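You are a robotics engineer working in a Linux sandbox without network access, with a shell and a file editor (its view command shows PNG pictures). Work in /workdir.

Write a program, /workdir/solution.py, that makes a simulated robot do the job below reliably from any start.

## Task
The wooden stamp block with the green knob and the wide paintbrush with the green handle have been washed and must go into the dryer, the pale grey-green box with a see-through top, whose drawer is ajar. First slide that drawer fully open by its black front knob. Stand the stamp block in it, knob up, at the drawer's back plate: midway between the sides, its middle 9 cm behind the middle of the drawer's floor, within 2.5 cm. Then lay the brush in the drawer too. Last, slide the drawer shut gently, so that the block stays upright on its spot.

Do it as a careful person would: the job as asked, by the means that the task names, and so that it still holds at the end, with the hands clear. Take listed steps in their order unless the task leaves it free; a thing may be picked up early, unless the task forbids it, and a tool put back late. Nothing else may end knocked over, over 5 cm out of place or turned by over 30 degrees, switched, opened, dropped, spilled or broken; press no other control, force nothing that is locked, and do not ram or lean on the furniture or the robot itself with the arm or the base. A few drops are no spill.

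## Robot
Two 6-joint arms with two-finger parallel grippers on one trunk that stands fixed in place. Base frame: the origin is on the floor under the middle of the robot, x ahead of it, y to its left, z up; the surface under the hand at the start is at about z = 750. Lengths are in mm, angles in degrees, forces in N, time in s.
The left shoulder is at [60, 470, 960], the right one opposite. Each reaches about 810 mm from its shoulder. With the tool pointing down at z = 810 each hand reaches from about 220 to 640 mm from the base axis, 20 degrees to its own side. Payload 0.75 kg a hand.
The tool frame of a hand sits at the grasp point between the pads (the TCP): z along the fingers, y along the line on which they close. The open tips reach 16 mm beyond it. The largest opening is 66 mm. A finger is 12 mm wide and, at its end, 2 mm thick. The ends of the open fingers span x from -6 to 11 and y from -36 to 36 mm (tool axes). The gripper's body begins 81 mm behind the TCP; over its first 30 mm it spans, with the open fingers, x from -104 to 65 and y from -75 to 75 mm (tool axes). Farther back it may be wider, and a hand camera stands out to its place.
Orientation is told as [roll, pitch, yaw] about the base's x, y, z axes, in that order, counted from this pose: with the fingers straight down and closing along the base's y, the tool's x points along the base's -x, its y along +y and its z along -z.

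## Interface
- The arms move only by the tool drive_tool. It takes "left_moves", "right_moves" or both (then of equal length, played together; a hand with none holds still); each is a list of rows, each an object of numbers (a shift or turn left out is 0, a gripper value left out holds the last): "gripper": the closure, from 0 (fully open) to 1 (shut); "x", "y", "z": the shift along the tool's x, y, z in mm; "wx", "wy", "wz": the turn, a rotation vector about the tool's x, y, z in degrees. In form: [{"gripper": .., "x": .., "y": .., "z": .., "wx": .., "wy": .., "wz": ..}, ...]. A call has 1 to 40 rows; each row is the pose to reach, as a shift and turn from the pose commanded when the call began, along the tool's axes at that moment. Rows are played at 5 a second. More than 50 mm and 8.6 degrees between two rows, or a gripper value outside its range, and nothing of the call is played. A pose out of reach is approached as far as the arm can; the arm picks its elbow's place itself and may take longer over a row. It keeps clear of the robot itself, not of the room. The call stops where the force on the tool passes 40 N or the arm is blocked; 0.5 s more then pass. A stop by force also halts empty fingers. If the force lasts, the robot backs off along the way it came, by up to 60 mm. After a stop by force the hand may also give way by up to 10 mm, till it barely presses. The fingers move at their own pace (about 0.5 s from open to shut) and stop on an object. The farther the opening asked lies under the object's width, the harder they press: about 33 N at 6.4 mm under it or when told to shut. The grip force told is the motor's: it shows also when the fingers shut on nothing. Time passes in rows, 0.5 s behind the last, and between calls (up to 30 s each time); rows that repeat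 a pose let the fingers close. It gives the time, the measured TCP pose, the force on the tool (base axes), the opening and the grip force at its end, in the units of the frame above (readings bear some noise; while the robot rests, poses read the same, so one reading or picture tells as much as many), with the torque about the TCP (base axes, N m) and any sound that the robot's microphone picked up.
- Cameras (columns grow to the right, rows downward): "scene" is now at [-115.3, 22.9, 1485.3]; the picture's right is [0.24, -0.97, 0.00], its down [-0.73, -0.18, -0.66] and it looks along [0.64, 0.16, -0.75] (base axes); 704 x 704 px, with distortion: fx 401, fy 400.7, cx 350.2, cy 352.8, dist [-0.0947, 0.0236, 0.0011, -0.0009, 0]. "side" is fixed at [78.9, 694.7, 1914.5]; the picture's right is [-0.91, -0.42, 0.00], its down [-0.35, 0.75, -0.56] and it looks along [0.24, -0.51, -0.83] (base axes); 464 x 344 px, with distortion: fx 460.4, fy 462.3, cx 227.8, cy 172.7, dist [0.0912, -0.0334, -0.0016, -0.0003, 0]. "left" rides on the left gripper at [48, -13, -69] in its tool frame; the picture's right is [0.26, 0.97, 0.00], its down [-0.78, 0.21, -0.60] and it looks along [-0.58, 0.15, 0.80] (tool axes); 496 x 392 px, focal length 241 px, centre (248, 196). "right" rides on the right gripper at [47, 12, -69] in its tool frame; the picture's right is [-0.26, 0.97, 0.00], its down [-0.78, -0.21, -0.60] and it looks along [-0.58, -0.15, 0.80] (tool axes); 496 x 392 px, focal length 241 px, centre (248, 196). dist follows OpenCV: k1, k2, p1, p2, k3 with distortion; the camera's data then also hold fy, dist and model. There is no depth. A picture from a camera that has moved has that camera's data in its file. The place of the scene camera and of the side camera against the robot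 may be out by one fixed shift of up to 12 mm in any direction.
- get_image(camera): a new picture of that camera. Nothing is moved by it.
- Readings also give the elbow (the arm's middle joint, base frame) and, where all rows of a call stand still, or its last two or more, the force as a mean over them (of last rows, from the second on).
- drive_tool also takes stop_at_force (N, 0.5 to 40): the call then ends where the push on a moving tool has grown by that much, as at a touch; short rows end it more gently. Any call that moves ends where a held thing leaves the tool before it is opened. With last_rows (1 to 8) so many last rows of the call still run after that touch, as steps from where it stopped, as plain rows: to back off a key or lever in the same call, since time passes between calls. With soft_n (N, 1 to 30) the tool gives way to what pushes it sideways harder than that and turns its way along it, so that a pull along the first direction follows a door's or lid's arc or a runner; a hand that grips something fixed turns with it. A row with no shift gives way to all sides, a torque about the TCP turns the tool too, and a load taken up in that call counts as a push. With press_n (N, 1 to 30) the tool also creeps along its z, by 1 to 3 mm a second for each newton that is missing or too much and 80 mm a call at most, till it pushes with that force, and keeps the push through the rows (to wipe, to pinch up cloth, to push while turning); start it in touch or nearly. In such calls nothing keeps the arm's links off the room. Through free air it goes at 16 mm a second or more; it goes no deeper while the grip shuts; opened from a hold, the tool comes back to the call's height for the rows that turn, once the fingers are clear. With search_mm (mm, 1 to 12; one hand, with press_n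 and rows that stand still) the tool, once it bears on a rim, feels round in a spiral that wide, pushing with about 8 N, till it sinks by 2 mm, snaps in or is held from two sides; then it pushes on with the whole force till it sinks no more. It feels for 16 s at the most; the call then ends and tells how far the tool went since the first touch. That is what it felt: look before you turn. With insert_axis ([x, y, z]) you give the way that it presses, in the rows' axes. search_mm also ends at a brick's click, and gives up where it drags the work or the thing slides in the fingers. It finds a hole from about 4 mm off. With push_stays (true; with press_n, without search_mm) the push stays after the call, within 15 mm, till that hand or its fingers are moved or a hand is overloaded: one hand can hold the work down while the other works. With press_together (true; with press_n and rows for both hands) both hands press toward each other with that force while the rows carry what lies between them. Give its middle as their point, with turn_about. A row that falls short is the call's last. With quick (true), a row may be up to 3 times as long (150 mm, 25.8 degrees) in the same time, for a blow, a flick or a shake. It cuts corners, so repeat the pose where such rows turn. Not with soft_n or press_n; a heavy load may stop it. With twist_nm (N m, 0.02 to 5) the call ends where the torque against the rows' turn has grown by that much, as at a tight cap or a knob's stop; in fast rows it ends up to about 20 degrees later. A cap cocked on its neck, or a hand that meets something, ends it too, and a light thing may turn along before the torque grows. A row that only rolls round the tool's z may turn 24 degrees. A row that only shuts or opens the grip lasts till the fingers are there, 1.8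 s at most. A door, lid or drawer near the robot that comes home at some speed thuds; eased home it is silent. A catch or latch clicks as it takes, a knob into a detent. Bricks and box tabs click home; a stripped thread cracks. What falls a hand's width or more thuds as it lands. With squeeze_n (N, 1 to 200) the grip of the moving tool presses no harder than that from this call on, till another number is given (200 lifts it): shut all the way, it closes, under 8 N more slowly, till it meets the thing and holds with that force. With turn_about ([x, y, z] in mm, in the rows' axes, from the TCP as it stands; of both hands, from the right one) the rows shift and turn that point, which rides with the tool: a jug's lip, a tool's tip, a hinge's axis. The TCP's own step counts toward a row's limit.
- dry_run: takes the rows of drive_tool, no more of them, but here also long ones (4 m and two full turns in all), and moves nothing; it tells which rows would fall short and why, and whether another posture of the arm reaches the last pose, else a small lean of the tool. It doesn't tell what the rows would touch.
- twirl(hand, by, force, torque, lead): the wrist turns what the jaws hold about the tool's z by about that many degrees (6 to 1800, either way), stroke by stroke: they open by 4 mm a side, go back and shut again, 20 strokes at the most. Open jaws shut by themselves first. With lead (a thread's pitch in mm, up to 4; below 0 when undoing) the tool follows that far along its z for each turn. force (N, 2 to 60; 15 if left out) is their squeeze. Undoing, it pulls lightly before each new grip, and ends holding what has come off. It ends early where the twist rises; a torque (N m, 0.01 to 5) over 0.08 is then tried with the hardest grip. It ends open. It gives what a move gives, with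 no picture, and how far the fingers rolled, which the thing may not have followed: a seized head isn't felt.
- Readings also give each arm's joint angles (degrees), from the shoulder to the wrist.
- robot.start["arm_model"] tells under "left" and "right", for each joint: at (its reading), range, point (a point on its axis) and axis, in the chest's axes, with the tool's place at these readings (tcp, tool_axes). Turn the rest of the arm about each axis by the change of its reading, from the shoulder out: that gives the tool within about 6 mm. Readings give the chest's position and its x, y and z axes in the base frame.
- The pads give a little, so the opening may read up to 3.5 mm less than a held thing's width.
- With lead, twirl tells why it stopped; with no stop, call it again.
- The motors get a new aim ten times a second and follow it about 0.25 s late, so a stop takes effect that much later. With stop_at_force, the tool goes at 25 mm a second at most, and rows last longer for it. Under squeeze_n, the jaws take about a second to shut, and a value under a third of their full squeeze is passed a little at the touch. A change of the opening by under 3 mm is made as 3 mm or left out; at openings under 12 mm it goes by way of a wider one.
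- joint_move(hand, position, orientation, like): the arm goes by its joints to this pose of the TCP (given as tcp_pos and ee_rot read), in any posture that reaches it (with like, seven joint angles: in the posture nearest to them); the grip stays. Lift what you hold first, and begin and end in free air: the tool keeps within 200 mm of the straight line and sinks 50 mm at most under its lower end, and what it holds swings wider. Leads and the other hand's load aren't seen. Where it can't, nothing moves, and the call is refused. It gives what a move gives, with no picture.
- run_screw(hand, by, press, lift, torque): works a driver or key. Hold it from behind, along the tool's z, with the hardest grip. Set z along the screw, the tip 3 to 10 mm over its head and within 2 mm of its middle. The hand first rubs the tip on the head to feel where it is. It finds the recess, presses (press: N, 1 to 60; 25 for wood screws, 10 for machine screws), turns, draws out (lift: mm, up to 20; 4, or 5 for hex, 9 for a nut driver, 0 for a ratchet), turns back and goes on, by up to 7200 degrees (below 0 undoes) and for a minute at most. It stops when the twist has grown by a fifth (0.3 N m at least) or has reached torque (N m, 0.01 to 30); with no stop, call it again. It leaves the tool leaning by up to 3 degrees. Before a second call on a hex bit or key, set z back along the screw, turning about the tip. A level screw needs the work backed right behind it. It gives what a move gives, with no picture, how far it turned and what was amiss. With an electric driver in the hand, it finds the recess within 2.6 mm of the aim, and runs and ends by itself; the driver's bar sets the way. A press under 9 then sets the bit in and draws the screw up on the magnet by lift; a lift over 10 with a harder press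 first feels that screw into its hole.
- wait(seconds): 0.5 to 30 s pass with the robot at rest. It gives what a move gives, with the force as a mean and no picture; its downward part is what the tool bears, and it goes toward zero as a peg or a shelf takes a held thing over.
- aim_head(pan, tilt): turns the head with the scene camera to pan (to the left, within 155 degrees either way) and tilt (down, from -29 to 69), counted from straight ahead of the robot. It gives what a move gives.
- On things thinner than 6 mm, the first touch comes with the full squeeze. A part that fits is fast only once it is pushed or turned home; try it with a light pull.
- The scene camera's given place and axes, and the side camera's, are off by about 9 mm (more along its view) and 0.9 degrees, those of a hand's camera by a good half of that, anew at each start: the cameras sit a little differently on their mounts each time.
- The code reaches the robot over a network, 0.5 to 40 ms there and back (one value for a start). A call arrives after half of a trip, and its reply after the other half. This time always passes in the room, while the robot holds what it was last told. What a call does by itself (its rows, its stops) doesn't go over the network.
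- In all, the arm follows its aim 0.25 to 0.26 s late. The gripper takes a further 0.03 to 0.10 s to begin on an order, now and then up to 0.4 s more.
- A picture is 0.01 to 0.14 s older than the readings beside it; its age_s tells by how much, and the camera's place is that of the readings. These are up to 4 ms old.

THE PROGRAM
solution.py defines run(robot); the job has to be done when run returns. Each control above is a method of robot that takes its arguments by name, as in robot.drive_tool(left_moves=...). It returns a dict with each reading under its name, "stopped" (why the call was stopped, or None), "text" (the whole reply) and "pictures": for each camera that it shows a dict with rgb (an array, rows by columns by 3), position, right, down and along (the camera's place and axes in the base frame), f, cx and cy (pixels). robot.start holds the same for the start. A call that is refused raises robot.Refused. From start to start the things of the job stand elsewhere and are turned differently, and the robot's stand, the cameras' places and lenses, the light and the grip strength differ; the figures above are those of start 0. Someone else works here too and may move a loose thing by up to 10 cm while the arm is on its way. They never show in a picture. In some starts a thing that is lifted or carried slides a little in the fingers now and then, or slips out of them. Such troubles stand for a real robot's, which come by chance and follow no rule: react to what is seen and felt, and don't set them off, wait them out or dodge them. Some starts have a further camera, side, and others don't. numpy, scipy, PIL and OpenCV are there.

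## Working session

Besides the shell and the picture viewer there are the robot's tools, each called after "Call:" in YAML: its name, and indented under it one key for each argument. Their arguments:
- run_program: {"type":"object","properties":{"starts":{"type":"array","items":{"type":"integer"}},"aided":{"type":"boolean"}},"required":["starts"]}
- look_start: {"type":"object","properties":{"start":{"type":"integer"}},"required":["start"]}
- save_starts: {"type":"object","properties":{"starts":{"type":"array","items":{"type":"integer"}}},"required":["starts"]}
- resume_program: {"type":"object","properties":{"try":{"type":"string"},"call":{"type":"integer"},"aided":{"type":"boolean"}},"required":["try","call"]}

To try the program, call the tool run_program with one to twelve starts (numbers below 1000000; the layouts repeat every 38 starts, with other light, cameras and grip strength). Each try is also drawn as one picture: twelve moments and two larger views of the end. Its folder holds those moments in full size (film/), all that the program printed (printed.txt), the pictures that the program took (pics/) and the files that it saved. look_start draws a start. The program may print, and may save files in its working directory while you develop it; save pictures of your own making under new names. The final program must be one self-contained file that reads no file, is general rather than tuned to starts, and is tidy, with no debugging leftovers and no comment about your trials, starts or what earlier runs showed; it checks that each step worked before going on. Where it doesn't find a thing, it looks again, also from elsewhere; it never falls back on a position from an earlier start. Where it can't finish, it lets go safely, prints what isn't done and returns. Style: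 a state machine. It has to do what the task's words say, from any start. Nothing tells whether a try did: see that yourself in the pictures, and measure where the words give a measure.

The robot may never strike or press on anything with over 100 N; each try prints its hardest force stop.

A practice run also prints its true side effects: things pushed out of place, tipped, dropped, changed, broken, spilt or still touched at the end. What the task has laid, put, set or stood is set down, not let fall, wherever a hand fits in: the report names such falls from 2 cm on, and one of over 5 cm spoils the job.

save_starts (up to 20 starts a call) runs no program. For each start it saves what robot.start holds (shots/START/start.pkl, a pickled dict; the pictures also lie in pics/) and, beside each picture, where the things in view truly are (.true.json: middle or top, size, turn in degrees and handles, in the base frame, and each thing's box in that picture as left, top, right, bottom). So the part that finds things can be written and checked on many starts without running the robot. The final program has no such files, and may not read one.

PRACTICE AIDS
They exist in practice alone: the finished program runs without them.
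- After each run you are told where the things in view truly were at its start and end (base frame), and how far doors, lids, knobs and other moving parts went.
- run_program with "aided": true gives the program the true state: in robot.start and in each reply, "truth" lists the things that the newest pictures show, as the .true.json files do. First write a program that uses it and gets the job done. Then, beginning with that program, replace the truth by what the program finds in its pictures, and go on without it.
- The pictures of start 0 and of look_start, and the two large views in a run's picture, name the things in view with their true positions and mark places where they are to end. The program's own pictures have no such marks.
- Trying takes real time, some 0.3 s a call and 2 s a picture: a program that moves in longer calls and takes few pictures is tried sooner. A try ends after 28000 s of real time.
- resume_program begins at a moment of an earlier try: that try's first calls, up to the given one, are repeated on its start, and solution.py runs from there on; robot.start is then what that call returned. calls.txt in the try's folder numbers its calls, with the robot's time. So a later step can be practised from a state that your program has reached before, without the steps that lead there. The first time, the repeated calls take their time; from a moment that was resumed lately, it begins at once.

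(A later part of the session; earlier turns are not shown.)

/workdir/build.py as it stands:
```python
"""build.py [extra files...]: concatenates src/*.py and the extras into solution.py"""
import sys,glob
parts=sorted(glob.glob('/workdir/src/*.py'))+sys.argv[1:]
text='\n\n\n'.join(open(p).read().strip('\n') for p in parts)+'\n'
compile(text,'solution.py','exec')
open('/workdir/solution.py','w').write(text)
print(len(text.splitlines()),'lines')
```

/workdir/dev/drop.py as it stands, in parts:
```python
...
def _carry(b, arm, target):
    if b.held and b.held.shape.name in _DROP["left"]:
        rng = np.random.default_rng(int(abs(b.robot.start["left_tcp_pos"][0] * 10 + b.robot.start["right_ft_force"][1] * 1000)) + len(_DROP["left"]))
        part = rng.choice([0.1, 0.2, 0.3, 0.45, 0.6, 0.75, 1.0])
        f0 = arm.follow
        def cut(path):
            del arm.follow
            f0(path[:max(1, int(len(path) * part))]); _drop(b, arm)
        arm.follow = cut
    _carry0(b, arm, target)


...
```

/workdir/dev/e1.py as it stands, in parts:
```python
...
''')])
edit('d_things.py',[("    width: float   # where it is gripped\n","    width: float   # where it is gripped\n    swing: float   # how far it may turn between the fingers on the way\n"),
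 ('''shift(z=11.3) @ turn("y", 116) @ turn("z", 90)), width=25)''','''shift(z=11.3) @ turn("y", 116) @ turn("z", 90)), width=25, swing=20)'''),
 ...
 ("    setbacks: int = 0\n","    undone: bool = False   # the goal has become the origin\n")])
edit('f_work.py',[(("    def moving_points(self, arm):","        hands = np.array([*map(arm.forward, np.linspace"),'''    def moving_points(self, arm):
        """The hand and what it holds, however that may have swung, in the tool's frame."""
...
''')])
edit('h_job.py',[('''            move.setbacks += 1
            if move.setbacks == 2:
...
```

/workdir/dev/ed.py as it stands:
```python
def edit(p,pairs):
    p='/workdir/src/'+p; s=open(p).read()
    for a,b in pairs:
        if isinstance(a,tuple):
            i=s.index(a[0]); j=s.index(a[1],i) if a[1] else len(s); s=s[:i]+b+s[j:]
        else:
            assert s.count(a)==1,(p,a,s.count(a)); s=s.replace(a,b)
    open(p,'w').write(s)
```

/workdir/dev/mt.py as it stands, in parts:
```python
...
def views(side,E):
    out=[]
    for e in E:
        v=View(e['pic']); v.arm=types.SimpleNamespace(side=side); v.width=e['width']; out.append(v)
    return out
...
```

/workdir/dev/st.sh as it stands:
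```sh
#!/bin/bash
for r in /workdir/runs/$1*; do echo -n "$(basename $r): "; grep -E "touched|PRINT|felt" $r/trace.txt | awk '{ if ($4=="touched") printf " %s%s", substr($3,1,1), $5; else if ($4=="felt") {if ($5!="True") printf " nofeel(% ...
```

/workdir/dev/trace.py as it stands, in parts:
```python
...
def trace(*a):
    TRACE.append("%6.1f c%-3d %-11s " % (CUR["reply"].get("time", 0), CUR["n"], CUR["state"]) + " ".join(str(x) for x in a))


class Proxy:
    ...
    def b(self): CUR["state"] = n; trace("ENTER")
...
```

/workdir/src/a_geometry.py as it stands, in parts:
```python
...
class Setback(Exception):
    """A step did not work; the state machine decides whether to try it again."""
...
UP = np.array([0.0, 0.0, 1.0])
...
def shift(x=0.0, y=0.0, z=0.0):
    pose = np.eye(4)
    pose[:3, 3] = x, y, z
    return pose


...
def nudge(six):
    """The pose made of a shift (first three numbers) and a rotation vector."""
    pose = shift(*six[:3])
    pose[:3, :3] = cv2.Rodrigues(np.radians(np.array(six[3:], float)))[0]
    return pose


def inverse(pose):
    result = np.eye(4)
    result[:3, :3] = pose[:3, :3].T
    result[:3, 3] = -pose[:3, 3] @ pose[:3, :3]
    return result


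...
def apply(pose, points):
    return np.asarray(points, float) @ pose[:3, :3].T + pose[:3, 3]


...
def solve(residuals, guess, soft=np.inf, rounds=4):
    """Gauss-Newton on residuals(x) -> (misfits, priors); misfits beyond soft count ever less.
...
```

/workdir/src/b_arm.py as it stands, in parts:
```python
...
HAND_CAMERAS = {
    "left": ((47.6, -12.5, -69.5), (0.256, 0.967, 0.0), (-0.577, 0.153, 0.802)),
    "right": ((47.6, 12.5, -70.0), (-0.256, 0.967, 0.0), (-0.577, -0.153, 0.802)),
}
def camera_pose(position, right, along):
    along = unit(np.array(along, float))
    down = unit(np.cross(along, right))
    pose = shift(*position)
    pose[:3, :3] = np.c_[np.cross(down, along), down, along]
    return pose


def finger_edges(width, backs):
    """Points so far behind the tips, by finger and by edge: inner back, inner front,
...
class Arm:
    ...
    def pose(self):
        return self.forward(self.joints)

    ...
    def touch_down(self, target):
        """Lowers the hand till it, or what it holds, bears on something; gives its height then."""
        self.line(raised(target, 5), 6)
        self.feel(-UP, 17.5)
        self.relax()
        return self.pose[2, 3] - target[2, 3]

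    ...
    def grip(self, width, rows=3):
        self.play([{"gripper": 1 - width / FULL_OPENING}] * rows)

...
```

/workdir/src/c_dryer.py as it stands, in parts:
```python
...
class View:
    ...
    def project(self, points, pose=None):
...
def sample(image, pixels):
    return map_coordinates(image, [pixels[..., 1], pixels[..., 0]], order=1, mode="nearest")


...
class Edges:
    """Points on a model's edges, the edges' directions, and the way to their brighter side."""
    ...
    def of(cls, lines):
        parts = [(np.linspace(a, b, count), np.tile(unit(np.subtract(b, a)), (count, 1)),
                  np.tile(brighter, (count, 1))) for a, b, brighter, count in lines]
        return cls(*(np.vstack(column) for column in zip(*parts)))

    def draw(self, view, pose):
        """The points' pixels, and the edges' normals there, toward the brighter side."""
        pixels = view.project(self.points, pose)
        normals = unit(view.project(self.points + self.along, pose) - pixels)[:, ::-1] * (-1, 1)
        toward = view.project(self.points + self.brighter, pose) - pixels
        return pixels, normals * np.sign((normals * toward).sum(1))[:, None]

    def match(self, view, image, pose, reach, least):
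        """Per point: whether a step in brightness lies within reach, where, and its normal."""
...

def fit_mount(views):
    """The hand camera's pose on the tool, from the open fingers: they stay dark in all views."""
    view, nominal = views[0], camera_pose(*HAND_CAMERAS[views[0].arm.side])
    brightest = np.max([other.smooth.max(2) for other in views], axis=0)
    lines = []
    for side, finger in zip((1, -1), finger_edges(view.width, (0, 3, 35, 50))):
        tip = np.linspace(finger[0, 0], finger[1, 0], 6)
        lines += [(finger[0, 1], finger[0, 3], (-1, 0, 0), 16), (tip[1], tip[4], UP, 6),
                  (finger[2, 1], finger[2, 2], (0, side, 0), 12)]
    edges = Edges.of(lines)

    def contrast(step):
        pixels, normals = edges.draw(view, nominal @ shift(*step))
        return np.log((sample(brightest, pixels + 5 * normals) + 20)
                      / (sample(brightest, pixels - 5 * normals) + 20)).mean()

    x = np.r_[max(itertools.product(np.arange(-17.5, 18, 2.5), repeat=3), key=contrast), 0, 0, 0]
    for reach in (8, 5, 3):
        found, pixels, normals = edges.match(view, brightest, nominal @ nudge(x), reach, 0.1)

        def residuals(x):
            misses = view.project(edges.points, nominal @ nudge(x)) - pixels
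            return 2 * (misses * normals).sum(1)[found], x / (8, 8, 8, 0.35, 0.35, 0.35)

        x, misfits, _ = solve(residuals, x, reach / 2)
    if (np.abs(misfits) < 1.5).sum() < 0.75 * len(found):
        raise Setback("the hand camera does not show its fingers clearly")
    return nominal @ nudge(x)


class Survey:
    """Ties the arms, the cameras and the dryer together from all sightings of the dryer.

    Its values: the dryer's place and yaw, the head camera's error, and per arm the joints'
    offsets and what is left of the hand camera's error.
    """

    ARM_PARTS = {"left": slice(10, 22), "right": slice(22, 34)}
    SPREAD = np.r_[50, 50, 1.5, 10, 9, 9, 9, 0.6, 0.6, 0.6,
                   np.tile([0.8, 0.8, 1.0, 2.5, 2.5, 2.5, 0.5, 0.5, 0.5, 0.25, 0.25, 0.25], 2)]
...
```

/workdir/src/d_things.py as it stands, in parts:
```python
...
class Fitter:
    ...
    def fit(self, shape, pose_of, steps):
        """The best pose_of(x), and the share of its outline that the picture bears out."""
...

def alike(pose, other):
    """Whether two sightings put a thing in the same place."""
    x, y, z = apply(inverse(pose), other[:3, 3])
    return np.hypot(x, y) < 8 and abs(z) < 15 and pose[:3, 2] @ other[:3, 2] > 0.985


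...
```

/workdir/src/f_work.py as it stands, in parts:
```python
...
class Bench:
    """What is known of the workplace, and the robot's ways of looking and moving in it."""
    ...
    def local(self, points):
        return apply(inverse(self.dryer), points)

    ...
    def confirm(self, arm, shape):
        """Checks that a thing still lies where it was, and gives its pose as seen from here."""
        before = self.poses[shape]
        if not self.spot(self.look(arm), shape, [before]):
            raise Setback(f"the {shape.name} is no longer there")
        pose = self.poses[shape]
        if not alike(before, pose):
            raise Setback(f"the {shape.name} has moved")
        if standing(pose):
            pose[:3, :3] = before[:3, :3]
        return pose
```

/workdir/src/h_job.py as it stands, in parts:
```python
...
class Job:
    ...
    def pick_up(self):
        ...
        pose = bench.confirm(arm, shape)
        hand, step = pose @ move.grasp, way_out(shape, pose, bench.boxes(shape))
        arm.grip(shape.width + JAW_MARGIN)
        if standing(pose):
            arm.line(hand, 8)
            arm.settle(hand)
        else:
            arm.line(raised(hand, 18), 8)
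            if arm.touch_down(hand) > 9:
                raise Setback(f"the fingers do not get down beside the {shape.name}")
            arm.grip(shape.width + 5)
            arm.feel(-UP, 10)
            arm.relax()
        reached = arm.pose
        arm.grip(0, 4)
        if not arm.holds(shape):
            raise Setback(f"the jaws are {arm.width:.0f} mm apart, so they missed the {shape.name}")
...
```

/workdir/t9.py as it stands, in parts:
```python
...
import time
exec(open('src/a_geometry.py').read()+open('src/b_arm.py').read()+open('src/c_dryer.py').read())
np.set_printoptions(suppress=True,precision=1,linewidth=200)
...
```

```bash
cd /workdir/dev && cat > e2.py <<'EOF'
from ed import edit
edit('c_dryer.py',[(("def fit_mount(views):","class Survey:"),'''def fit_mount(views):
    """The hand camera's pose on the tool, from the open fingers: they stay dark in all views.

    A gleam on a finger makes strong edges within it, so it is the whole outline that counts.
    """
    view, nominal = views[0], camera_pose(*HAND_CAMERAS[views[0].arm.side])
    brightest = np.max([other.smooth[..., 0] for other in views], axis=0)
    lines = []
    for side, finger in zip((1, -1), finger_edges(view.width, (0, 3, 35, 50))):
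        tip = np.linspace(finger[0, 0], finger[1, 0], 6)
        lines += [(finger[0, 1], finger[0, 3], (-1, 0, 0), 16), (tip[1], tip[4], UP, 10),
                  (finger[2, 1], finger[2, 2], (0, side, 0), 12)]
    edges = Edges.of(lines)

    def contrast(step):
        pixels, normals = edges.draw(view, nominal @ shift(*step))
        return np.log((sample(brightest, pixels + 5 * normals) + 20)
                      / (sample(brightest, pixels - 5 * normals) + 20)).clip(-0.4, 0.4).mean()

    def refined(step):
        x = np.r_[step, 0, 0, 0]
        for reach in (8, 5, 3):
            found, pixels, normals = edges.match(view, brightest, nominal @ nudge(x), reach, 0.05)

            def residuals(x):
                misses = view.project(edges.points, nominal @ nudge(x)) - pixels
                return 2 * (misses * normals).sum(1)[found], x / (8, 8, 8, 0.35, 0.35, 0.35)

            x, misfits, _ = solve(residuals, x, reach / 2)
        return (np.abs(misfits) < 1.5).sum() / len(found), nominal @ nudge(x)

    steps = sorted(itertools.product(np.arange(-17.5, 18, 2.5), repeat=3), key=contrast)
    share, mount = max(map(refined, steps[-16:]), key=lambda fit: fit[0])
    if share < 0.8:
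        raise Setback("the hand camera does not show its fingers clearly")
    return mount


''')])
edit('d_things.py',[('''def alike(pose, other):
    """Whether two sightings put a thing in the same place."""
    x, y, z = apply(inverse(pose), other[:3, 3])
    return np.hypot(x, y) < 8 and abs(z) < 15 and pose[:3, 2] @ other[:3, 2] > 0.985
''','''def alike(pose, other, slack=8.0):
    """Whether two sightings put a thing in the same place."""
    x, y, z = apply(inverse(pose), other[:3, 3])
    return np.hypot(x, y) < slack and abs(z) < slack + 7 and pose[:3, 2] @ other[:3, 2] > 0.985
''')])
edit('f_work.py',[("        if not alike(before, pose):\n","        if not alike(before, pose, 14):\n")])
edit('h_job.py',[("arm.touch_down(hand) > 9:","arm.touch_down(hand) > 14:")])
EOF
python3 e2.py; cd ..; python3 build.py dev/trace.py; bash dev/tr.sh 018_start35 | grep -B4 -A3 "has moved" | cut -c1-150;  bash dev/tr.sh 018_start5 | grep -B4 -A3 "has moved" | cut -c1-150; grep -c joint_move runs/018*/trace.txt
```

```text
1885 lines
  44.1 c18  CLEAR_WAY   spot brush [-142.8  -79.7    5.8] up0.02 hx-118 hz-118 [531.2  57.2 756.2]
  50.8 c20  CLEAR_WAY   aside 21.0 4s ('left', '[-400.  -150.     5.8] up0.02 hx90 hz90')
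  59.2 c22  PICK_UP     spot brush [-142.9  -79.3    5.8] up0.02 hx-118 hz-118 [531.1  57.6 756.2]
  61.0 c24  PICK_UP     spot brush [-142.7  -21.     5.8] up0.02 hx-117 hz-117 [531.4 115.9 756.2]
  61.0 c24  PICK_UP     PRINT Could not pick a thing up: the brush has moved
  68.8 c28  CLEAR_WAY   spot brush [-143.4  -23.5    5.8] up0.02 hx-117 hz-117 [530.7 113.4 756.2]
  75.3 c30  CLEAR_WAY   aside 10.0 3s ('left', '[-400.  -150.     5.8] up0.02 hx90 hz90')
  83.2 c32  PICK_UP     spot brush [-143.5  -22.6    5.8] up0.02 hx-117 hz-117 [530.5 114.3 756.2]
 128.5 c73  LAY_BRUSH   direct inf 0s None
 135.7 c75  LAY_BRUSH   aside 2.1 4s ('right', '[-340.  -150.     5.8] up0.02 hx90 hz90')
 158.9 c85  PICK_UP     calibrated [ 0.6  0.6 -0.4 -0.9 -1.  -3.5] opening 206.0 [624.3 140.2 749.4] 0.5
 167.2 c87  PICK_UP     spot brush [-307.2 -317.3    5.8] up0.02 hx108 hz108 [ 320.1 -180.   755.2]
 167.2 c87  PICK_UP     PRINT Could not pick a thing up: the brush has moved
 181.3 c92  LAY_BRUSH   opening 205.6
 184.9 c94  LAY_BRUSH   spot brush [-304.7 -317.     5.8] up0.02 hx107 hz107 [ 322.6 -179.6  755.2]
 184.9 c94  LAY_BRUSH   direct inf 0s None
runs/018_start12/trace.txt:2
runs/018_start2/trace.txt:2
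runs/018_start27/trace.txt:2
runs/018_start35/trace.txt:3
runs/018_start36/trace.txt:2
runs/018_start5/trace.txt:2
```

Call:
run_program:
  starts: [2,76,77,79,80,82,83,84,85,86,87,89]
  aided: true

```text
start 2: the program ran to its end; ended at 307 s after 180 calls; force stops 0; side effects: none; picture: runs/019_start2/film.png
truly, at the start (base frame, mm): dryer drawer middle [686.0, 135.0, 782.0], slid to 50.0 (shut 0.0, open 205.0); rubber stamp middle [391.0, 161.0, 783.0], turned -90.0 degrees; dryer tray top [732.0, 135.0, 765.0], turned -90.0 degrees; wide brush middle [281.0, -172.0, 756.0], turned 98.0 degrees; gesso cup middle [570.0, -70.0, 771.0], turned -90.0 degrees; gesso pump middle [709.0, -165.0, 923.0], slid to -0.0 (shut 0.0, open 13.0); practice canvas board middle [585.0, -295.0, 752.0], turned -86.0 degrees; mixing cup middle [670.0, -65.0, 771.0], turned -90.0 degrees; gesso bottle middle [720.0, -165.0, 820.0], turned -90.0 degrees
truly, at the end (base frame, mm): dryer drawer middle [736.0, 135.0, 782.0], slid to 0.1 (shut 0.0, open 205.0); rubber stamp middle [865.0, 134.0, 800.0], turned -101.0 degrees; dryer tray top [782.0, 135.0, 765.0], turned -90.0 degrees; wide brush middle [764.0, 138.0, 773.0], turned 89.0 degrees; paint rag middle [342.0, -655.0, 751.0], its own corners [[250.0, -589.0, 751.0], [280.0, -747.0, 753.0], [434.0, -722.0, 753.0], [409.0, -564.0, 751.0]], 100% lying open; wheel head middle [585.0, -480.0, 789.0], turned to -0.0 degrees (shut 0.0, open 360.0)
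truly, parts that move: dryer drawer slides from 0 (shut) to 205 (open) mm: 50 at the start, 0.1 to 205 on the way, 0.1 at the end; gesso pump slides from 0 (shut) to 13 (open) mm: -0 at the start, -0 to -0 on the way, -0 at the end; wheel head turns from 0 (shut) to 360 (open) degrees: -0 at the start, -0 to -0 on the way, -0 at the end; mixer power button slides from 0 (shut) to 2 (open) mm: -0 at the start, -0 to -0 on the way, -0 at the end; dryer dial turns from 0 (shut) to 180 (open) degrees: 0 at the start, 0 to 0 on the way, 0 at the end; dryer fan turns from 0 (shut) to 360 (open) degrees: 0 at the start, -0.2 to 0 on the way, -0.2 at the end; mixer cup slides from 0 (shut) to 4 (open) mm: -0 at the start, -0 to -0 on the way, -0 at the end; mixer counterweight turns from 0 (shut) to 360 (open) degrees: 0 at the start, 0 to 0 on the way, 0 at the end
Done: the stamp stands on its spot and the brush lies in the shut drawer.

start 76: the program ran to its end; ended at 240 s after 136 calls; force stops 0; side effects: none; picture: runs/019_start76/film.png
truly, at the start (base frame, mm): dryer drawer middle [637.0, 185.0, 782.0], slid to 50.0 (shut 0.0, open 205.0); rubber stamp middle [325.0, 196.0, 783.0], turned -90.0 degrees; dryer tray top [682.0, 185.0, 765.0], turned -90.0 degrees; wide brush middle [318.0, 2.0, 756.0], turned -2.0 degrees; gesso cup middle [520.0, -20.0, 771.0], turned -90.0 degrees; gesso pump middle [659.0, -115.0, 923.0], slid to -0.0 (shut 0.0, open 13.0); mixing cup middle [620.0, -15.0, 771.0], turned -90.0 degrees; practice canvas board middle [535.0, -245.0, 752.0], turned -86.0 degrees; gesso bottle middle [670.0, -115.0, 820.0], turned -90.0 degrees
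truly, at the end (base frame, mm): dryer drawer middle [686.0, 185.0, 782.0], slid to -0.0 (shut 0.0, open 205.0); rubber stamp middle [815.0, 183.0, 800.0], turned -78.0 degrees; dryer tray top [732.0, 185.0, 765.0], turned -90.0 degrees; wide brush middle [715.0, 184.0, 773.0], turned -90.0 degrees; paint rag middle [292.0, -605.0, 751.0], its own corners [[200.0, -539.0, 751.0], [230.0, -697.0, 753.0], [384.0, -672.0, 753.0], [359.0, -514.0, 751.0]], 100% lying open; wheel head middle [535.0, -430.0, 789.0], turned to -0.0 degrees (shut 0.0, open 360.0); half-done ring painting middle [490.0, -635.0, 752.0], turned -96.0 degrees; banding wheel middle [535.0, -430.0, 765.0], turned -90.0 degrees
truly, parts that move: dryer drawer slides from 0 (shut) to 205 (open) mm: 50 at the start, -0 to 205 on the way, -0 at the end; gesso pump slides from 0 (shut) to 13 (open) mm: -0 at the start, -0 to -0 on the way, -0 at the end; wheel head turns from 0 (shut) to 360 (open) degrees: -0 at the start, -0 to -0 on the way, -0 at the end; mixer power button slides from 0 (shut) to 2 (open) mm: -0 at the start, -0 to -0 on the way, -0 at the end; mixer cup slides from 0 (shut) to 4 (open) mm: -0 at the start, -0 to -0 on the way, -0 at the end; dryer dial turns from 0 (shut) to 180 (open) degrees: 0 at the start, 0 to 0 on the way, 0 at the end; dryer fan turns from 0 (shut) to 360 (open) degrees: 0 at the start, 0 to 0 on the way, -0 at the end; mixer counterweight turns from 0 (shut) to 360 (open) degrees: 0 at the start, 0 to 0 on the way, 0 at the end
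Done: the stamp stands on its spot and the brush lies in the shut drawer.

start 77: the program ran to its end; ended at 247 s after 140 calls; force stops 0; side effects: none; picture: runs/019_start77/film.png
truly, at the start (base frame, mm): dryer drawer middle [637.0, 185.0, 782.0], slid to 50.0 (shut 0.0, open 205.0); rubber stamp middle [280.0, 177.0, 783.0], turned -90.0 degrees; dryer tray top [682.0, 185.0, 765.0], turned -90.0 degrees; wide brush middle [281.0, 70.0, 756.0], turned -26.0 degrees; gesso cup middle [520.0, -20.0, 771.0], turned -90.0 degrees; gesso pump middle [659.0, -115.0, 923.0], slid to -0.0 (shut 0.0, open 13.0); mixing cup middle [620.0, -15.0, 771.0], turned -90.0 degrees; practice canvas board middle [535.0, -245.0, 752.0], turned -86.0 degrees; gesso bottle middle [670.0, -115.0, 820.0], turned -90.0 degrees
truly, at the end (base frame, mm): dryer drawer middle [686.0, 185.0, 782.0], slid to 0.1 (shut 0.0, open 205.0); rubber stamp middle [824.0, 179.0, 800.0], turned 91.0 degrees; wide brush middle [715.0, 185.0, 773.0], turned 74.0 degrees; paint rag middle [292.0, -605.0, 751.0], its own corners [[200.0, -539.0, 751.0], [230.0, -697.0, 753.0], [384.0, -672.0, 753.0], [359.0, -514.0, 751.0]], 100% lying open; half-done ring painting middle [490.0, -635.0, 752.0], turned -96.0 degrees; wheel head middle [535.0, -430.0, 789.0], turned to -0.0 degrees (shut 0.0, open 360.0); banding wheel middle [535.0, -430.0, 765.0], turned -90.0 degrees
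truly, parts that move: dryer drawer slides from 0 (shut) to 205 (open) mm: 50 at the start, 0.1 to 205 on the way, 0.1 at the end; gesso pump slides from 0 (shut) to 13 (open) mm: -0 at the start, -0 to -0 on the way, -0 at the end; wheel head turns from 0 (shut) to 360 (open) degrees: -0 at the start, -0 to -0 on the way, -0 at the end; mixer power button slides from 0 (shut) to 2 (open) mm: -0 at the start, -0 to -0 on the way, -0 at the end; dryer dial turns from 0 (shut) to 180 (open) degrees: 0 at the start, 0 to 0 on the way, 0 at the end; dryer fan turns from 0 (shut) to 360 (open) degrees: 0 at the start, 0 to 0 on the way, 0 at the end; mixer cup slides from 0 (shut) to 4 (open) mm: -0 at the start, -0 to -0 on the way, -0 at the end; mixer counterweight turns from 0 (shut) to 360 (open) degrees: 0 at the start, 0 to 0 on the way, 0 at the end
Done: the stamp stands on its spot and the brush lies in the shut drawer.

start 79: the program ran to its end; ended at 221 s after 131 calls; force stops 0; side effects: none; picture: runs/019_start79/film.png
truly, at the start (base frame, mm): dryer drawer middle [636.0, 185.0, 782.0], slid to 50.0 (shut 0.0, open 205.0); rubber stamp middle [318.0, 198.0, 783.0], turned -90.0 degrees; dryer tray top [682.0, 185.0, 765.0], turned -90.0 degrees; wide brush middle [235.0, 1.0, 756.0], turned 93.0 degrees; gesso cup middle [520.0, -20.0, 771.0], turned -90.0 degrees; gesso pump middle [659.0, -115.0, 923.0], slid to -0.0 (shut 0.0, open 13.0); practice canvas board middle [535.0, -245.0, 752.0], turned -86.0 degrees; mixing cup middle [620.0, -15.0, 771.0], turned -90.0 degrees
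truly, at the end (base frame, mm): dryer drawer middle [686.0, 185.0, 782.0], slid to -0.0 (shut 0.0, open 205.0); rubber stamp middle [816.0, 183.0, 800.0], turned -89.0 degrees; dryer tray top [732.0, 185.0, 765.0], turned -90.0 degrees; wide brush middle [688.0, 182.0, 773.0], turned 75.0 degrees; paint rag middle [292.0, -605.0, 751.0], its own corners [[200.0, -539.0, 751.0], [230.0, -697.0, 753.0], [384.0, -672.0, 753.0], [359.0, -514.0, 751.0]], 100% lying open; wheel head middle [535.0, -430.0, 789.0], turned to -0.0 degrees (shut 0.0, open 360.0); half-done ring painting middle [490.0, -635.0, 752.0], turned -96.0 degrees
truly, parts that move: dryer drawer slides from 0 (shut) to 205 (open) mm: 50 at the start, -0 to 205 on the way, -0 at the end; gesso pump slides from 0 (shut) to 13 (open) mm: -0 at the start, -0 to -0 on the way, -0 at the end; wheel head turns from 0 (shut) to 360 (open) degrees: -0 at the start, -0 to -0 on the way, -0 at the end; mixer power button slides from 0 (shut) to 2 (open) mm: -0 at the start, -0 to -0 on the way, -0 at the end; mixer cup slides from 0 (shut) to 4 (open) mm: -0 at the start, -0 to -0 on the way, -0 at the end; dryer dial turns from 0 (shut) to 180 (open) degrees: 0 at the start, 0 to 0 on the way, 0 at the end; dryer fan turns from 0 (shut) to 360 (open) degrees: 0 at the start, -0.1 to 0 on the way, -0.1 at the end; mixer counterweight turns from 0 (shut) to 360 (open) degrees: 0 at the start, 0 to 0 on the way, 0 at the end
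Done: the stamp stands on its spot and the brush lies in the shut drawer.

start 80: the program ran to its end; ended at 343 s after 189 calls; force stops 0; side effects: none; picture: runs/019_start80/film.png
truly, at the start (base frame, mm): dryer drawer middle [686.0, 135.0, 782.0], slid to 50.0 (shut 0.0, open 205.0); rubber stamp middle [334.0, 101.0, 783.0], turned -90.0 degrees; dryer tray top [732.0, 135.0, 765.0], turned -90.0 degrees; wide brush middle [492.0, 99.0, 756.0], turned 175.0 degrees; gesso cup middle [570.0, -70.0, 771.0], turned -90.0 degrees; gesso pump middle [709.0, -165.0, 923.0], slid to -0.0 (shut 0.0, open 13.0); practice canvas board middle [585.0, -295.0, 752.0], turned -86.0 degrees; mixing cup middle [670.0, -65.0, 771.0], turned -90.0 degrees; gesso bottle middle [720.0, -165.0, 820.0], turned -90.0 degrees
truly, at the end (base frame, mm): dryer drawer middle [736.0, 135.0, 782.0], slid to 0.0 (shut 0.0, open 205.0); rubber stamp middle [862.0, 133.0, 800.0], turned -102.0 degrees; dryer tray top [782.0, 135.0, 765.0], turned -90.0 degrees; wide brush middle [763.0, 139.0, 773.0], turned 91.0 degrees; paint rag middle [342.0, -655.0, 751.0], its own corners [[250.0, -589.0, 751.0], [280.0, -747.0, 753.0], [434.0, -722.0, 753.0], [409.0, -564.0, 751.0]], 100% lying open; wheel head middle [585.0, -480.0, 789.0], turned to -0.0 degrees (shut 0.0, open 360.0)
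truly, parts that move: dryer drawer slides from 0 (shut) to 205 (open) mm: 50 at the start, -0 to 205 on the way, 0 at the end; gesso pump slides from 0 (shut) to 13 (open) mm: -0 at the start, -0 to -0 on the way, -0 at the end; wheel head turns from 0 (shut) to 360 (open) degrees: -0 at the start, -0 to -0 on the way, -0 at the end; mixer power button slides from 0 (shut) to 2 (open) mm: -0 at the start, -0 to -0 on the way, -0 at the end; mixer counterweight turns from 0 (shut) to 360 (open) degrees: 0 at the start, 0 to 0 on the way, 0 at the end; mixer cup slides from 0 (shut) to 4 (open) mm: -0 at the start, -0 to -0 on the way, -0 at the end; dryer dial turns from 0 (shut) to 180 (open) degrees: 0 at the start, 0 to 0 on the way, 0 at the end; dryer fan turns from 0 (shut) to 360 (open) degrees: 0 at the start, 0 to 0 on the way, -0 at the end
Could not pick a thing up: the brush is no longer there
Done: the stamp stands on its spot and the brush lies in the shut drawer.

start 82: the program ran to its end; ended at 251 s after 139 calls; force stops 0; side effects: none; picture: runs/019_start82/film.png
truly, at the start (base frame, mm): dryer drawer middle [586.0, 185.0, 782.0], slid to 50.0 (shut 0.0, open 205.0); rubber stamp middle [248.0, 175.0, 783.0], turned -90.0 degrees; dryer tray top [632.0, 185.0, 765.0], turned -90.0 degrees; wide brush middle [332.0, -76.0, 756.0], turned 151.0 degrees; gesso cup middle [470.0, -20.0, 771.0], turned -90.0 degrees; gesso pump middle [609.0, -115.0, 923.0], slid to -0.0 (shut 0.0, open 13.0); mixing cup middle [570.0, -15.0, 771.0], turned -90.0 degrees; practice canvas board middle [485.0, -245.0, 752.0], turned -86.0 degrees; gesso bottle middle [620.0, -115.0, 820.0], turned -90.0 degrees
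truly, at the end (base frame, mm): dryer drawer middle [636.0, 185.0, 782.0], slid to 0.1 (shut 0.0, open 205.0); rubber stamp middle [770.0, 181.0, 800.0], turned 91.0 degrees; dryer tray top [682.0, 185.0, 765.0], turned -90.0 degrees; wide brush middle [639.0, 189.0, 773.0], turned 75.0 degrees; paint rag middle [242.0, -605.0, 751.0], its own corners [[150.0, -539.0, 751.0], [180.0, -697.0, 753.0], [334.0, -672.0, 753.0], [309.0, -514.0, 751.0]], 100% lying open; wheel head middle [485.0, -430.0, 789.0], turned to -0.0 degrees (shut 0.0, open 360.0); half-done ring painting middle [440.0, -635.0, 752.0], turned -96.0 degrees; banding wheel middle [485.0, -430.0, 765.0], turned -90.0 degrees
truly, parts that move: dryer drawer slides from 0 (shut) to 205 (open) mm: 50 at the start, 0.1 to 205 on the way, 0.1 at the end; gesso pump slides from 0 (shut) to 13 (open) mm: -0 at the start, -0 to -0 on the way, -0 at the end; wheel head turns from 0 (shut) to 360 (open) degrees: -0 at the start, -0 to -0 on the way, -0 at the end; mixer power button slides from 0 (shut) to 2 (open) mm: -0 at the start, -0 to -0 on the way, -0 at the end; dryer dial turns from 0 (shut) to 180 (open) degrees: 0 at the start, 0 to 0 on the way, 0 at the end; dryer fan turns from 0 (shut) to 360 (open) degrees: 0 at the start, -0.1 to 0 on the way, -0.1 at the end; mixer cup slides from 0 (shut) to 4 (open) mm: -0 at the start, -0 to -0 on the way, -0 at the end; mixer counterweight turns from 0 (shut) to 360 (open) degrees: 0 at the start, 0 to 0 on the way, 0 at the end
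Could not pick a thing up: the brush has moved
Done: the stamp stands on its spot and the brush lies in the shut drawer.

start 83: the program ran to its end; ended at 283 s after 166 calls; force stops 0; side effects: none; picture: runs/019_start83/film.png
truly, at the start (base frame, mm): dryer drawer middle [637.0, 135.0, 782.0], slid to 50.0 (shut 0.0, open 205.0); rubber stamp middle [286.0, 169.0, 783.0], turned -90.0 degrees; dryer tray top [682.0, 135.0, 765.0], turned -90.0 degrees; wide brush middle [448.0, 58.0, 756.0], turned -131.0 degrees; gesso cup middle [520.0, -70.0, 771.0], turned -90.0 degrees; gesso pump middle [659.0, -165.0, 923.0], slid to -0.0 (shut 0.0, open 13.0); mixing cup middle [620.0, -65.0, 771.0], turned -90.0 degrees
truly, at the end (base frame, mm): dryer drawer middle [686.0, 135.0, 782.0], slid to 0.1 (shut 0.0, open 205.0); rubber stamp middle [809.0, 136.0, 800.0], turned 101.0 degrees; wide brush middle [692.0, 140.0, 773.0], turned 75.0 degrees; paint rag middle [292.0, -655.0, 751.0], its own corners [[200.0, -589.0, 751.0], [230.0, -747.0, 753.0], [384.0, -722.0, 753.0], [359.0, -564.0, 751.0]], 100% lying open; wheel head middle [535.0, -480.0, 789.0], turned to -0.0 degrees (shut 0.0, open 360.0); banding wheel middle [535.0, -480.0, 765.0], turned -90.0 degrees; half-done ring painting middle [490.0, -685.0, 752.0], turned -96.0 degrees
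truly, parts that move: dryer drawer slides from 0 (shut) to 205 (open) mm: 50 at the start, 0.1 to 205 on the way, 0.1 at the end; gesso pump slides from 0 (shut) to 13 (open) mm: -0 at the start, -0 to -0 on the way, -0 at the end; wheel head turns from 0 (shut) to 360 (open) degrees: -0 at the start, -0 to -0 on the way, -0 at the end; mixer power button slides from 0 (shut) to 2 (open) mm: -0 at the start, -0 to -0 on the way, -0 at the end; mixer cup slides from 0 (shut) to 4 (open) mm: -0 at the start, -0 to -0 on the way, -0 at the end; dryer dial turns from 0 (shut) to 180 (open) degrees: 0 at the start, 0 to 0 on the way, 0 at the end; mixer counterweight turns from 0 (shut) to 360 (open) degrees: 0 at the start, 0 to 0 on the way, 0 at the end; dryer fan turns from 0 (shut) to 360 (open) degrees: 0 at the start, 0 to 0 on the way, 0 at the end
Done: the stamp stands on its spot and the brush lies in the shut drawer.

start 84: the program ran to its end; ended at 328 s after 181 calls; force stops 0; side effects: none; picture: runs/019_start84/film.png
truly, at the start (base frame, mm): dryer drawer middle [586.0, 185.0, 782.0], slid to 50.0 (shut 0.0, open 205.0); rubber stamp middle [237.0, 211.0, 783.0], turned -90.0 degrees; dryer tray top [632.0, 185.0, 765.0], turned -90.0 degrees; wide brush middle [281.0, -118.0, 756.0], turned 57.0 degrees; gesso cup middle [470.0, -20.0, 771.0], turned -90.0 degrees; gesso pump middle [609.0, -115.0, 923.0], slid to -0.0 (shut 0.0, open 13.0); mixing cup middle [570.0, -15.0, 771.0], turned -90.0 degrees; practice canvas board middle [485.0, -245.0, 752.0], turned -86.0 degrees; gesso bottle middle [620.0, -115.0, 820.0], turned -90.0 degrees
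truly, at the end (base frame, mm): dryer drawer middle [636.0, 185.0, 782.0], slid to 0.2 (shut 0.0, open 205.0); rubber stamp middle [763.0, 185.0, 800.0], turned 91.0 degrees; dryer tray top [682.0, 185.0, 765.0], turned -90.0 degrees; wide brush middle [662.0, 186.0, 773.0], turned 90.0 degrees; paint rag middle [242.0, -605.0, 751.0], its own corners [[150.0, -539.0, 751.0], [180.0, -697.0, 753.0], [334.0, -672.0, 753.0], [309.0, -514.0, 751.0]], 100% lying open; wheel head middle [485.0, -430.0, 789.0], turned to -0.0 degrees (shut 0.0, open 360.0); half-done ring painting middle [440.0, -635.0, 752.0], turned -96.0 degrees; banding wheel middle [485.0, -430.0, 765.0], turned -90.0 degrees; rinse jar middle [570.0, -665.0, 796.0], turned -90.0 degrees
truly, parts that move: dryer drawer slides from 0 (shut) to 205 (open) mm: 50 at the start, 0.2 to 205 on the way, 0.2 at the end; gesso pump slides from 0 (shut) to 13 (open) mm: -0 at the start, -0 to -0 on the way, -0 at the end; wheel head turns from 0 (shut) to 360 (open) degrees: -0 at the start, -0 to -0 on the way, -0 at the end; mixer power button slides from 0 (shut) to 2 (open) mm: -0 at the start, -0 to -0 on the way, -0 at the end; mixer cup slides from 0 (shut) to 4 (open) mm: -0 at the start, -0 to -0 on the way, -0 at the end; dryer dial turns from 0 (shut) to 180 (open) degrees: 0 at the start, 0 to 0 on the way, 0 at the end; dryer fan turns from 0 (shut) to 360 (open) degrees: 0 at the start, -0.1 to 0 on the way, -0.1 at the end; mixer counterweight turns from 0 (shut) to 360 (open) degrees: 0 at the start, 0 to 0 on the way, 0 at the end
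Done: the stamp stands on its spot and the brush lies in the shut drawer.

start 85: the program ran to its end; ended at 328 s after 188 calls; force stops 0; side effects: none; picture: runs/019_start85/film.png
truly, at the start (base frame, mm): dryer drawer middle [687.0, 135.0, 782.0], slid to 50.0 (shut 0.0, open 205.0); rubber stamp middle [343.0, 141.0, 783.0], turned -90.0 degrees; dryer tray top [732.0, 135.0, 765.0], turned -90.0 degrees; wide brush middle [425.0, -167.0, 756.0], turned 69.0 degrees; gesso cup middle [570.0, -70.0, 771.0], turned -90.0 degrees; gesso pump middle [709.0, -165.0, 923.0], slid to -0.0 (shut 0.0, open 13.0); mixing cup middle [670.0, -65.0, 771.0], turned -90.0 degrees; practice canvas board middle [585.0, -295.0, 752.0], turned -86.0 degrees; gesso bottle middle [720.0, -165.0, 820.0], turned -90.0 degrees
truly, at the end (base frame, mm): dryer drawer middle [736.0, 135.0, 782.0], slid to 0.2 (shut 0.0, open 205.0); rubber stamp middle [865.0, 130.0, 800.0], turned -101.0 degrees; dryer tray top [781.0, 135.0, 765.0], turned -90.0 degrees; wide brush middle [768.0, 137.0, 773.0], turned 91.0 degrees; paint rag middle [342.0, -655.0, 751.0], its own corners [[250.0, -589.0, 751.0], [280.0, -747.0, 753.0], [434.0, -722.0, 753.0], [409.0, -564.0, 751.0]], 100% lying open; wheel head middle [585.0, -480.0, 789.0], turned to -0.0 degrees (shut 0.0, open 360.0)
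truly, parts that move: dryer drawer slides from 0 (shut) to 205 (open) mm: 50 at the start, 0.2 to 205 on the way, 0.2 at the end; gesso pump slides from 0 (shut) to 13 (open) mm: -0 at the start, -0 to -0 on the way, -0 at the end; wheel head turns from 0 (shut) to 360 (open) degrees: -0 at the start, -0 to -0 on the way, -0 at the end; mixer power button slides from 0 (shut) to 2 (open) mm: -0 at the start, -0 to -0 on the way, -0 at the end; dryer fan turns from 0 (shut) to 360 (open) degrees: 0 at the start, -0.2 to 0 on the way, -0.2 at the end; dryer dial turns from 0 (shut) to 180 (open) degrees: 0 at the start, 0 to 0 on the way, 0 at the end; mixer cup slides from 0 (shut) to 4 (open) mm: -0 at the start, -0 to -0 on the way, -0 at the end; mixer counterweight turns from 0 (shut) to 360 (open) degrees: 0 at the start, 0 to 0 on the way, 0 at the end
Done: the stamp stands on its spot and the brush lies in the shut drawer.

start 86: the program ran to its end; ended at 236 s after 131 calls; force stops 0; side effects: none; picture: runs/019_start86/film.png
truly, at the start (base frame, mm): dryer drawer middle [587.0, 185.0, 782.0], slid to 50.0 (shut 0.0, open 205.0); rubber stamp middle [242.0, 173.0, 783.0], turned -90.0 degrees; dryer tray top [632.0, 185.0, 765.0], turned -90.0 degrees; wide brush middle [312.0, -26.0, 756.0], turned 138.0 degrees; gesso cup middle [470.0, -20.0, 771.0], turned -90.0 degrees; gesso pump middle [609.0, -115.0, 923.0], slid to -0.0 (shut 0.0, open 13.0); mixing cup middle [570.0, -15.0, 771.0], turned -90.0 degrees; gesso bottle middle [620.0, -115.0, 820.0], turned -90.0 degrees; practice canvas board middle [485.0, -245.0, 752.0], turned -86.0 degrees; mixer power button middle [718.0, -30.0, 784.0], slid to -0.0 (shut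 0.0, open 2.0); wheel head middle [485.0, -430.0, 789.0], turned to -0.0 degrees (shut 0.0, open 360.0); stirring stick middle [658.0, -270.0, 753.0], turned 93.0 degrees; black-tipped pen middle [609.0, -347.0, 755.0], turned 85.0 degrees
truly, at the end (base frame, mm): dryer drawer middle [636.0, 185.0, 782.0], slid to 0.0 (shut 0.0, open 205.0); rubber stamp middle [770.0, 183.0, 800.0], turned 90.0 degrees; dryer tray top [682.0, 185.0, 765.0], turned -90.0 degrees; wide brush middle [667.0, 188.0, 773.0], turned 75.0 degrees; paint rag middle [242.0, -605.0, 751.0], its own corners [[150.0, -539.0, 751.0], [180.0, -697.0, 753.0], [334.0, -672.0, 753.0], [309.0, -514.0, 751.0]], 100% lying open; wheel head middle [485.0, -430.0, 789.0], turned to -0.0 degrees (shut 0.0, open 360.0); half-done ring painting middle [440.0, -635.0, 752.0], turned -96.0 degrees; banding wheel middle [485.0, -430.0, 765.0], turned -90.0 degrees
truly, parts that move: dryer drawer slides from 0 (shut) to 205 (open) mm: 50 at the start, 0 to 205 on the way, 0 at the end; gesso pump slides from 0 (shut) to 13 (open) mm: -0 at the start, -0 to -0 on the way, -0 at the end; mixer power button slides from 0 (shut) to 2 (open) mm: -0 at the start, -0 to -0 on the way, -0 at the end; wheel head turns from 0 (shut) to 360 (open) degrees: -0 at the start, -0 to -0 on the way, -0 at the end; dryer dial turns from 0 (shut) to 180 (open) degrees: 0 at the start, 0 to 0 on the way, 0 at the end; mixer cup slides from 0 (shut) to 4 (open) mm: -0 at the start, -0 to -0 on the way, -0 at the end; mixer counterweight turns from 0 (shut) to 360 (open) degrees: 0 at the start, 0 to 0 on the way, 0 at the end; dryer fan turns from 0 (shut) to 360 (open) degrees: 0 at the start, 0 to 0 on the way, -0 at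 the end
Done: the stamp stands on its spot and the brush lies in the shut drawer.

start 87: the program ran to its end; ended at 341 s after 189 calls; force stops 0; side effects: none; picture: runs/019_start87/film.png
truly, at the start (base frame, mm): dryer drawer middle [587.0, 185.0, 782.0], slid to 50.0 (shut 0.0, open 205.0); rubber stamp middle [237.0, 153.0, 783.0], turned -90.0 degrees; dryer tray top [632.0, 185.0, 765.0], turned -90.0 degrees; wide brush middle [296.0, -45.0, 756.0], turned 58.0 degrees; gesso cup middle [470.0, -20.0, 771.0], turned -90.0 degrees; gesso pump middle [609.0, -115.0, 923.0], slid to -0.0 (shut 0.0, open 13.0); mixing cup middle [570.0, -15.0, 771.0], turned -90.0 degrees; practice canvas board middle [485.0, -245.0, 752.0], turned -86.0 degrees; gesso bottle middle [620.0, -115.0, 820.0], turned -90.0 degrees
truly, at the end (base frame, mm): dryer drawer middle [636.0, 185.0, 782.0], slid to 0.1 (shut 0.0, open 205.0); rubber stamp middle [764.0, 186.0, 800.0], turned 90.0 degrees; dryer tray top [682.0, 185.0, 765.0], turned -90.0 degrees; wide brush middle [664.0, 183.0, 773.0], turned 90.0 degrees; paint rag middle [242.0, -605.0, 751.0], its own corners [[150.0, -539.0, 751.0], [180.0, -697.0, 753.0], [334.0, -672.0, 753.0], [309.0, -514.0, 751.0]], 100% lying open; wheel head middle [485.0, -430.0, 789.0], turned to -0.0 degrees (shut 0.0, open 360.0); half-done ring painting middle [440.0, -635.0, 752.0], turned -96.0 degrees; banding wheel middle [485.0, -430.0, 765.0], turned -90.0 degrees
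truly, parts that move: dryer drawer slides from 0 (shut) to 205 (open) mm: 50 at the start, 0.1 to 205 on the way, 0.1 at the end; gesso pump slides from 0 (shut) to 13 (open) mm: -0 at the start, -0 to -0 on the way, -0 at the end; wheel head turns from 0 (shut) to 360 (open) degrees: -0 at the start, -0 to -0 on the way, -0 at the end; mixer power button slides from 0 (shut) to 2 (open) mm: -0 at the start, -0 to -0 on the way, -0 at the end; mixer cup slides from 0 (shut) to 4 (open) mm: -0 at the start, -0 to -0 on the way, -0 at the end; dryer dial turns from 0 (shut) to 180 (open) degrees: 0 at the start, 0 to 0 on the way, 0 at the end; dryer fan turns from 0 (shut) to 360 (open) degrees: 0 at the start, -0.1 to 0 on the way, -0.1 at the end; mixer counterweight turns from 0 (shut) to 360 (open) degrees: 0 at the start, 0 to 0 on the way, 0 at the end
Could not pick a thing up: the brush has moved
Done: the stamp stands on its spot and the brush lies in the shut drawer.

start 89: the program ran to its end; ended at 236 s after 133 calls; force stops 0; side effects: none; picture: runs/019_start89/film.png
truly, at the start (base frame, mm): dryer drawer middle [587.0, 185.0, 782.0], slid to 50.0 (shut 0.0, open 205.0); rubber stamp middle [265.0, 185.0, 783.0], turned -90.0 degrees; dryer tray top [632.0, 185.0, 765.0], turned -90.0 degrees; wide brush middle [282.0, -25.0, 756.0], turned 72.0 degrees; gesso cup middle [470.0, -20.0, 771.0], turned -90.0 degrees; gesso pump middle [609.0, -115.0, 923.0], slid to -0.0 (shut 0.0, open 13.0); mixing cup middle [570.0, -15.0, 771.0], turned -90.0 degrees; gesso bottle middle [620.0, -115.0, 820.0], turned -90.0 degrees; practice canvas board middle [485.0, -245.0, 752.0], turned -86.0 degrees
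truly, at the end (base frame, mm): dryer drawer middle [636.0, 185.0, 782.0], slid to 0.1 (shut 0.0, open 205.0); rubber stamp middle [757.0, 184.0, 800.0], turned 101.0 degrees; dryer tray top [682.0, 185.0, 765.0], turned -90.0 degrees; wide brush middle [666.0, 184.0, 773.0], turned 59.0 degrees; paint rag middle [242.0, -605.0, 751.0], its own corners [[150.0, -539.0, 751.0], [180.0, -697.0, 753.0], [334.0, -672.0, 753.0], [309.0, -514.0, 751.0]], 100% lying open; wheel head middle [485.0, -430.0, 789.0], turned to -0.0 degrees (shut 0.0, open 360.0); half-done ring painting middle [440.0, -635.0, 752.0], turned -96.0 degrees; banding wheel middle [485.0, -430.0, 765.0], turned -90.0 degrees
truly, parts that move: dryer drawer slides from 0 (shut) to 205 (open) mm: 50 at the start, 0.1 to 205 on the way, 0.1 at the end; gesso pump slides from 0 (shut) to 13 (open) mm: -0 at the start, -0 to -0 on the way, -0 at the end; wheel head turns from 0 (shut) to 360 (open) degrees: -0 at the start, -0 to -0 on the way, -0 at the end; dryer dial turns from 0 (shut) to 180 (open) degrees: 0 at the start, 0 to 0 on the way, 0 at the end; mixer cup slides from 0 (shut) to 4 (open) mm: -0 at the start, -0 to -0 on the way, -0 at the end; dryer fan turns from 0 (shut) to 360 (open) degrees: 0 at the start, -0.1 to 0 on the way, -0.1 at the end; mixer counterweight turns from 0 (shut) to 360 (open) degrees: 0 at the start, 0 to 0 on the way, 0 at the end; mixer power button slides from 0 (shut) to 2 (open) mm: -0 at the start, -0 to -0 on the way, -0 at the end
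Done: the stamp stands on its spot and the brush lies in the shut drawer.
```

```bash
cd /workdir/dev && cat slides.py | head -30; python3 slides.py $(cd ../runs; ls -d 018* 019*) 2>&1 | cut -c1-200 | tail -30; bash st.sh 019
```

```text
from lib import *
runs=[p for a in sys.argv[1:] for p in sorted(glob.glob('/workdir/runs/'+a+'*')) if os.path.exists(p+'/log.pkl')]
n=0
for run in runs:
    G=pickle.load(open(run+'/log.pkl','rb')); cur=[]
    for i,e in enumerate(G['views']+[dict(held=None)]):
        if e['held'] and e['side']:
            nm={'stamp':'rubber stamp','brush':'wide brush'}[e['held'][0]]; t=[t for t in e['truth'] or [] if t['name']==nm]
            p=e['hand']@inverse(e['held'][1]); bel=np.degrees(np.arccos(p[2,2])) if nm[0]=='r' else abs(np.degrees(np.arcsin(p[2,2])))
            if t: cur.append((i,e['held'][0],t[0].get('tilt',0) if nm[0]=='r' else round(np.degrees(np.arcsin(min(1,max(0,np.ptp(t[0].get('foot_top_z',[0,0]))-12)/180)))),round(bel),round(e['held'][1][2,3]),e['width']))
        elif cur:
            n+=1
            if max(abs(c[2]-c[3]) for c in cur)>4: print(os.path.basename(run),cur[0][1],'gripz',cur[0][4],[(c[0],c[2],c[3],c[5]) for c in cur])
            cur=[]
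print(n,'carries')
47 carries
019_start2:  S0.2 P1.5 S1.0 P0.5 S1.0
019_start76:  S-0.1 P-0.1 S-0.1
019_start77:  S-1.6 P-2.4 S-2.8
019_start79:  S-0.9 P2.7 S0.5
019_start80:  X P2.6 S1.3 S1.4 P1.3 S3.2
019_start82:  S0.1 X P2.4 S0.5
019_start83:  P5.1 S3.1 S-0.9 P2.0 S1.3
019_start84:  S0.3 P3.8 S2.2 P0.3 S0.8
019_start85:  S-0.9 P0.5 S0.1 P1.0 S0.1
019_start86:  S2.1 P-0.5 S2.9
019_start87:  S-1.2 X P1.1 S1.1 P0.1 S1.1
019_start89:  S0.2 P0.5 S0.5
```

```bash
cd /workdir && cat > dev/drop2.py <<'EOF'
_PLAN = {"stamp": ["stop", "drop"], "brush": ["stop", "drop"]}
_carry0 = Bench.carry


def _carry(b, arm, target):
    todo = _PLAN[b.held.shape.name]
    if todo and not b.held.undone:
        what = todo.pop(0)
        rng = np.random.default_rng(int(abs(b.robot.start["left_tcp_pos"][0] * 10 + b.robot.start["right_ft_force"][1] * 1000)) + len(todo) + 7 * len(b.held.shape.name + str(b.held.shape.width)) + int(b.held.shape.swing))
        part = rng.choice([0.1, 0.2, 0.3, 0.45, 0.6, 0.75, 1.0]) if what == "drop" else rng.choice([0.5, 1.0])
        f0 = arm.follow
        def cut(path):
            del arm.follow
            f0(path[:max(1, int(len(path) * part))])
            trace("PRINT", what.upper(), b.held.shape.name, b.local(arm.pose[:3, 3]))
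            if what == "drop":
                arm.grip(50, 4); arm.grip(0, 4)
            else:
                arm.aim, arm.aim_known = arm.read, False
            raise Setback("test " + what)
        arm.follow = cut
    _carry0(b, arm, target)


Bench.carry = _carry
EOF
python3 build.py dev/trace.py dev/drop2.py
```

```text
1912 lines
```

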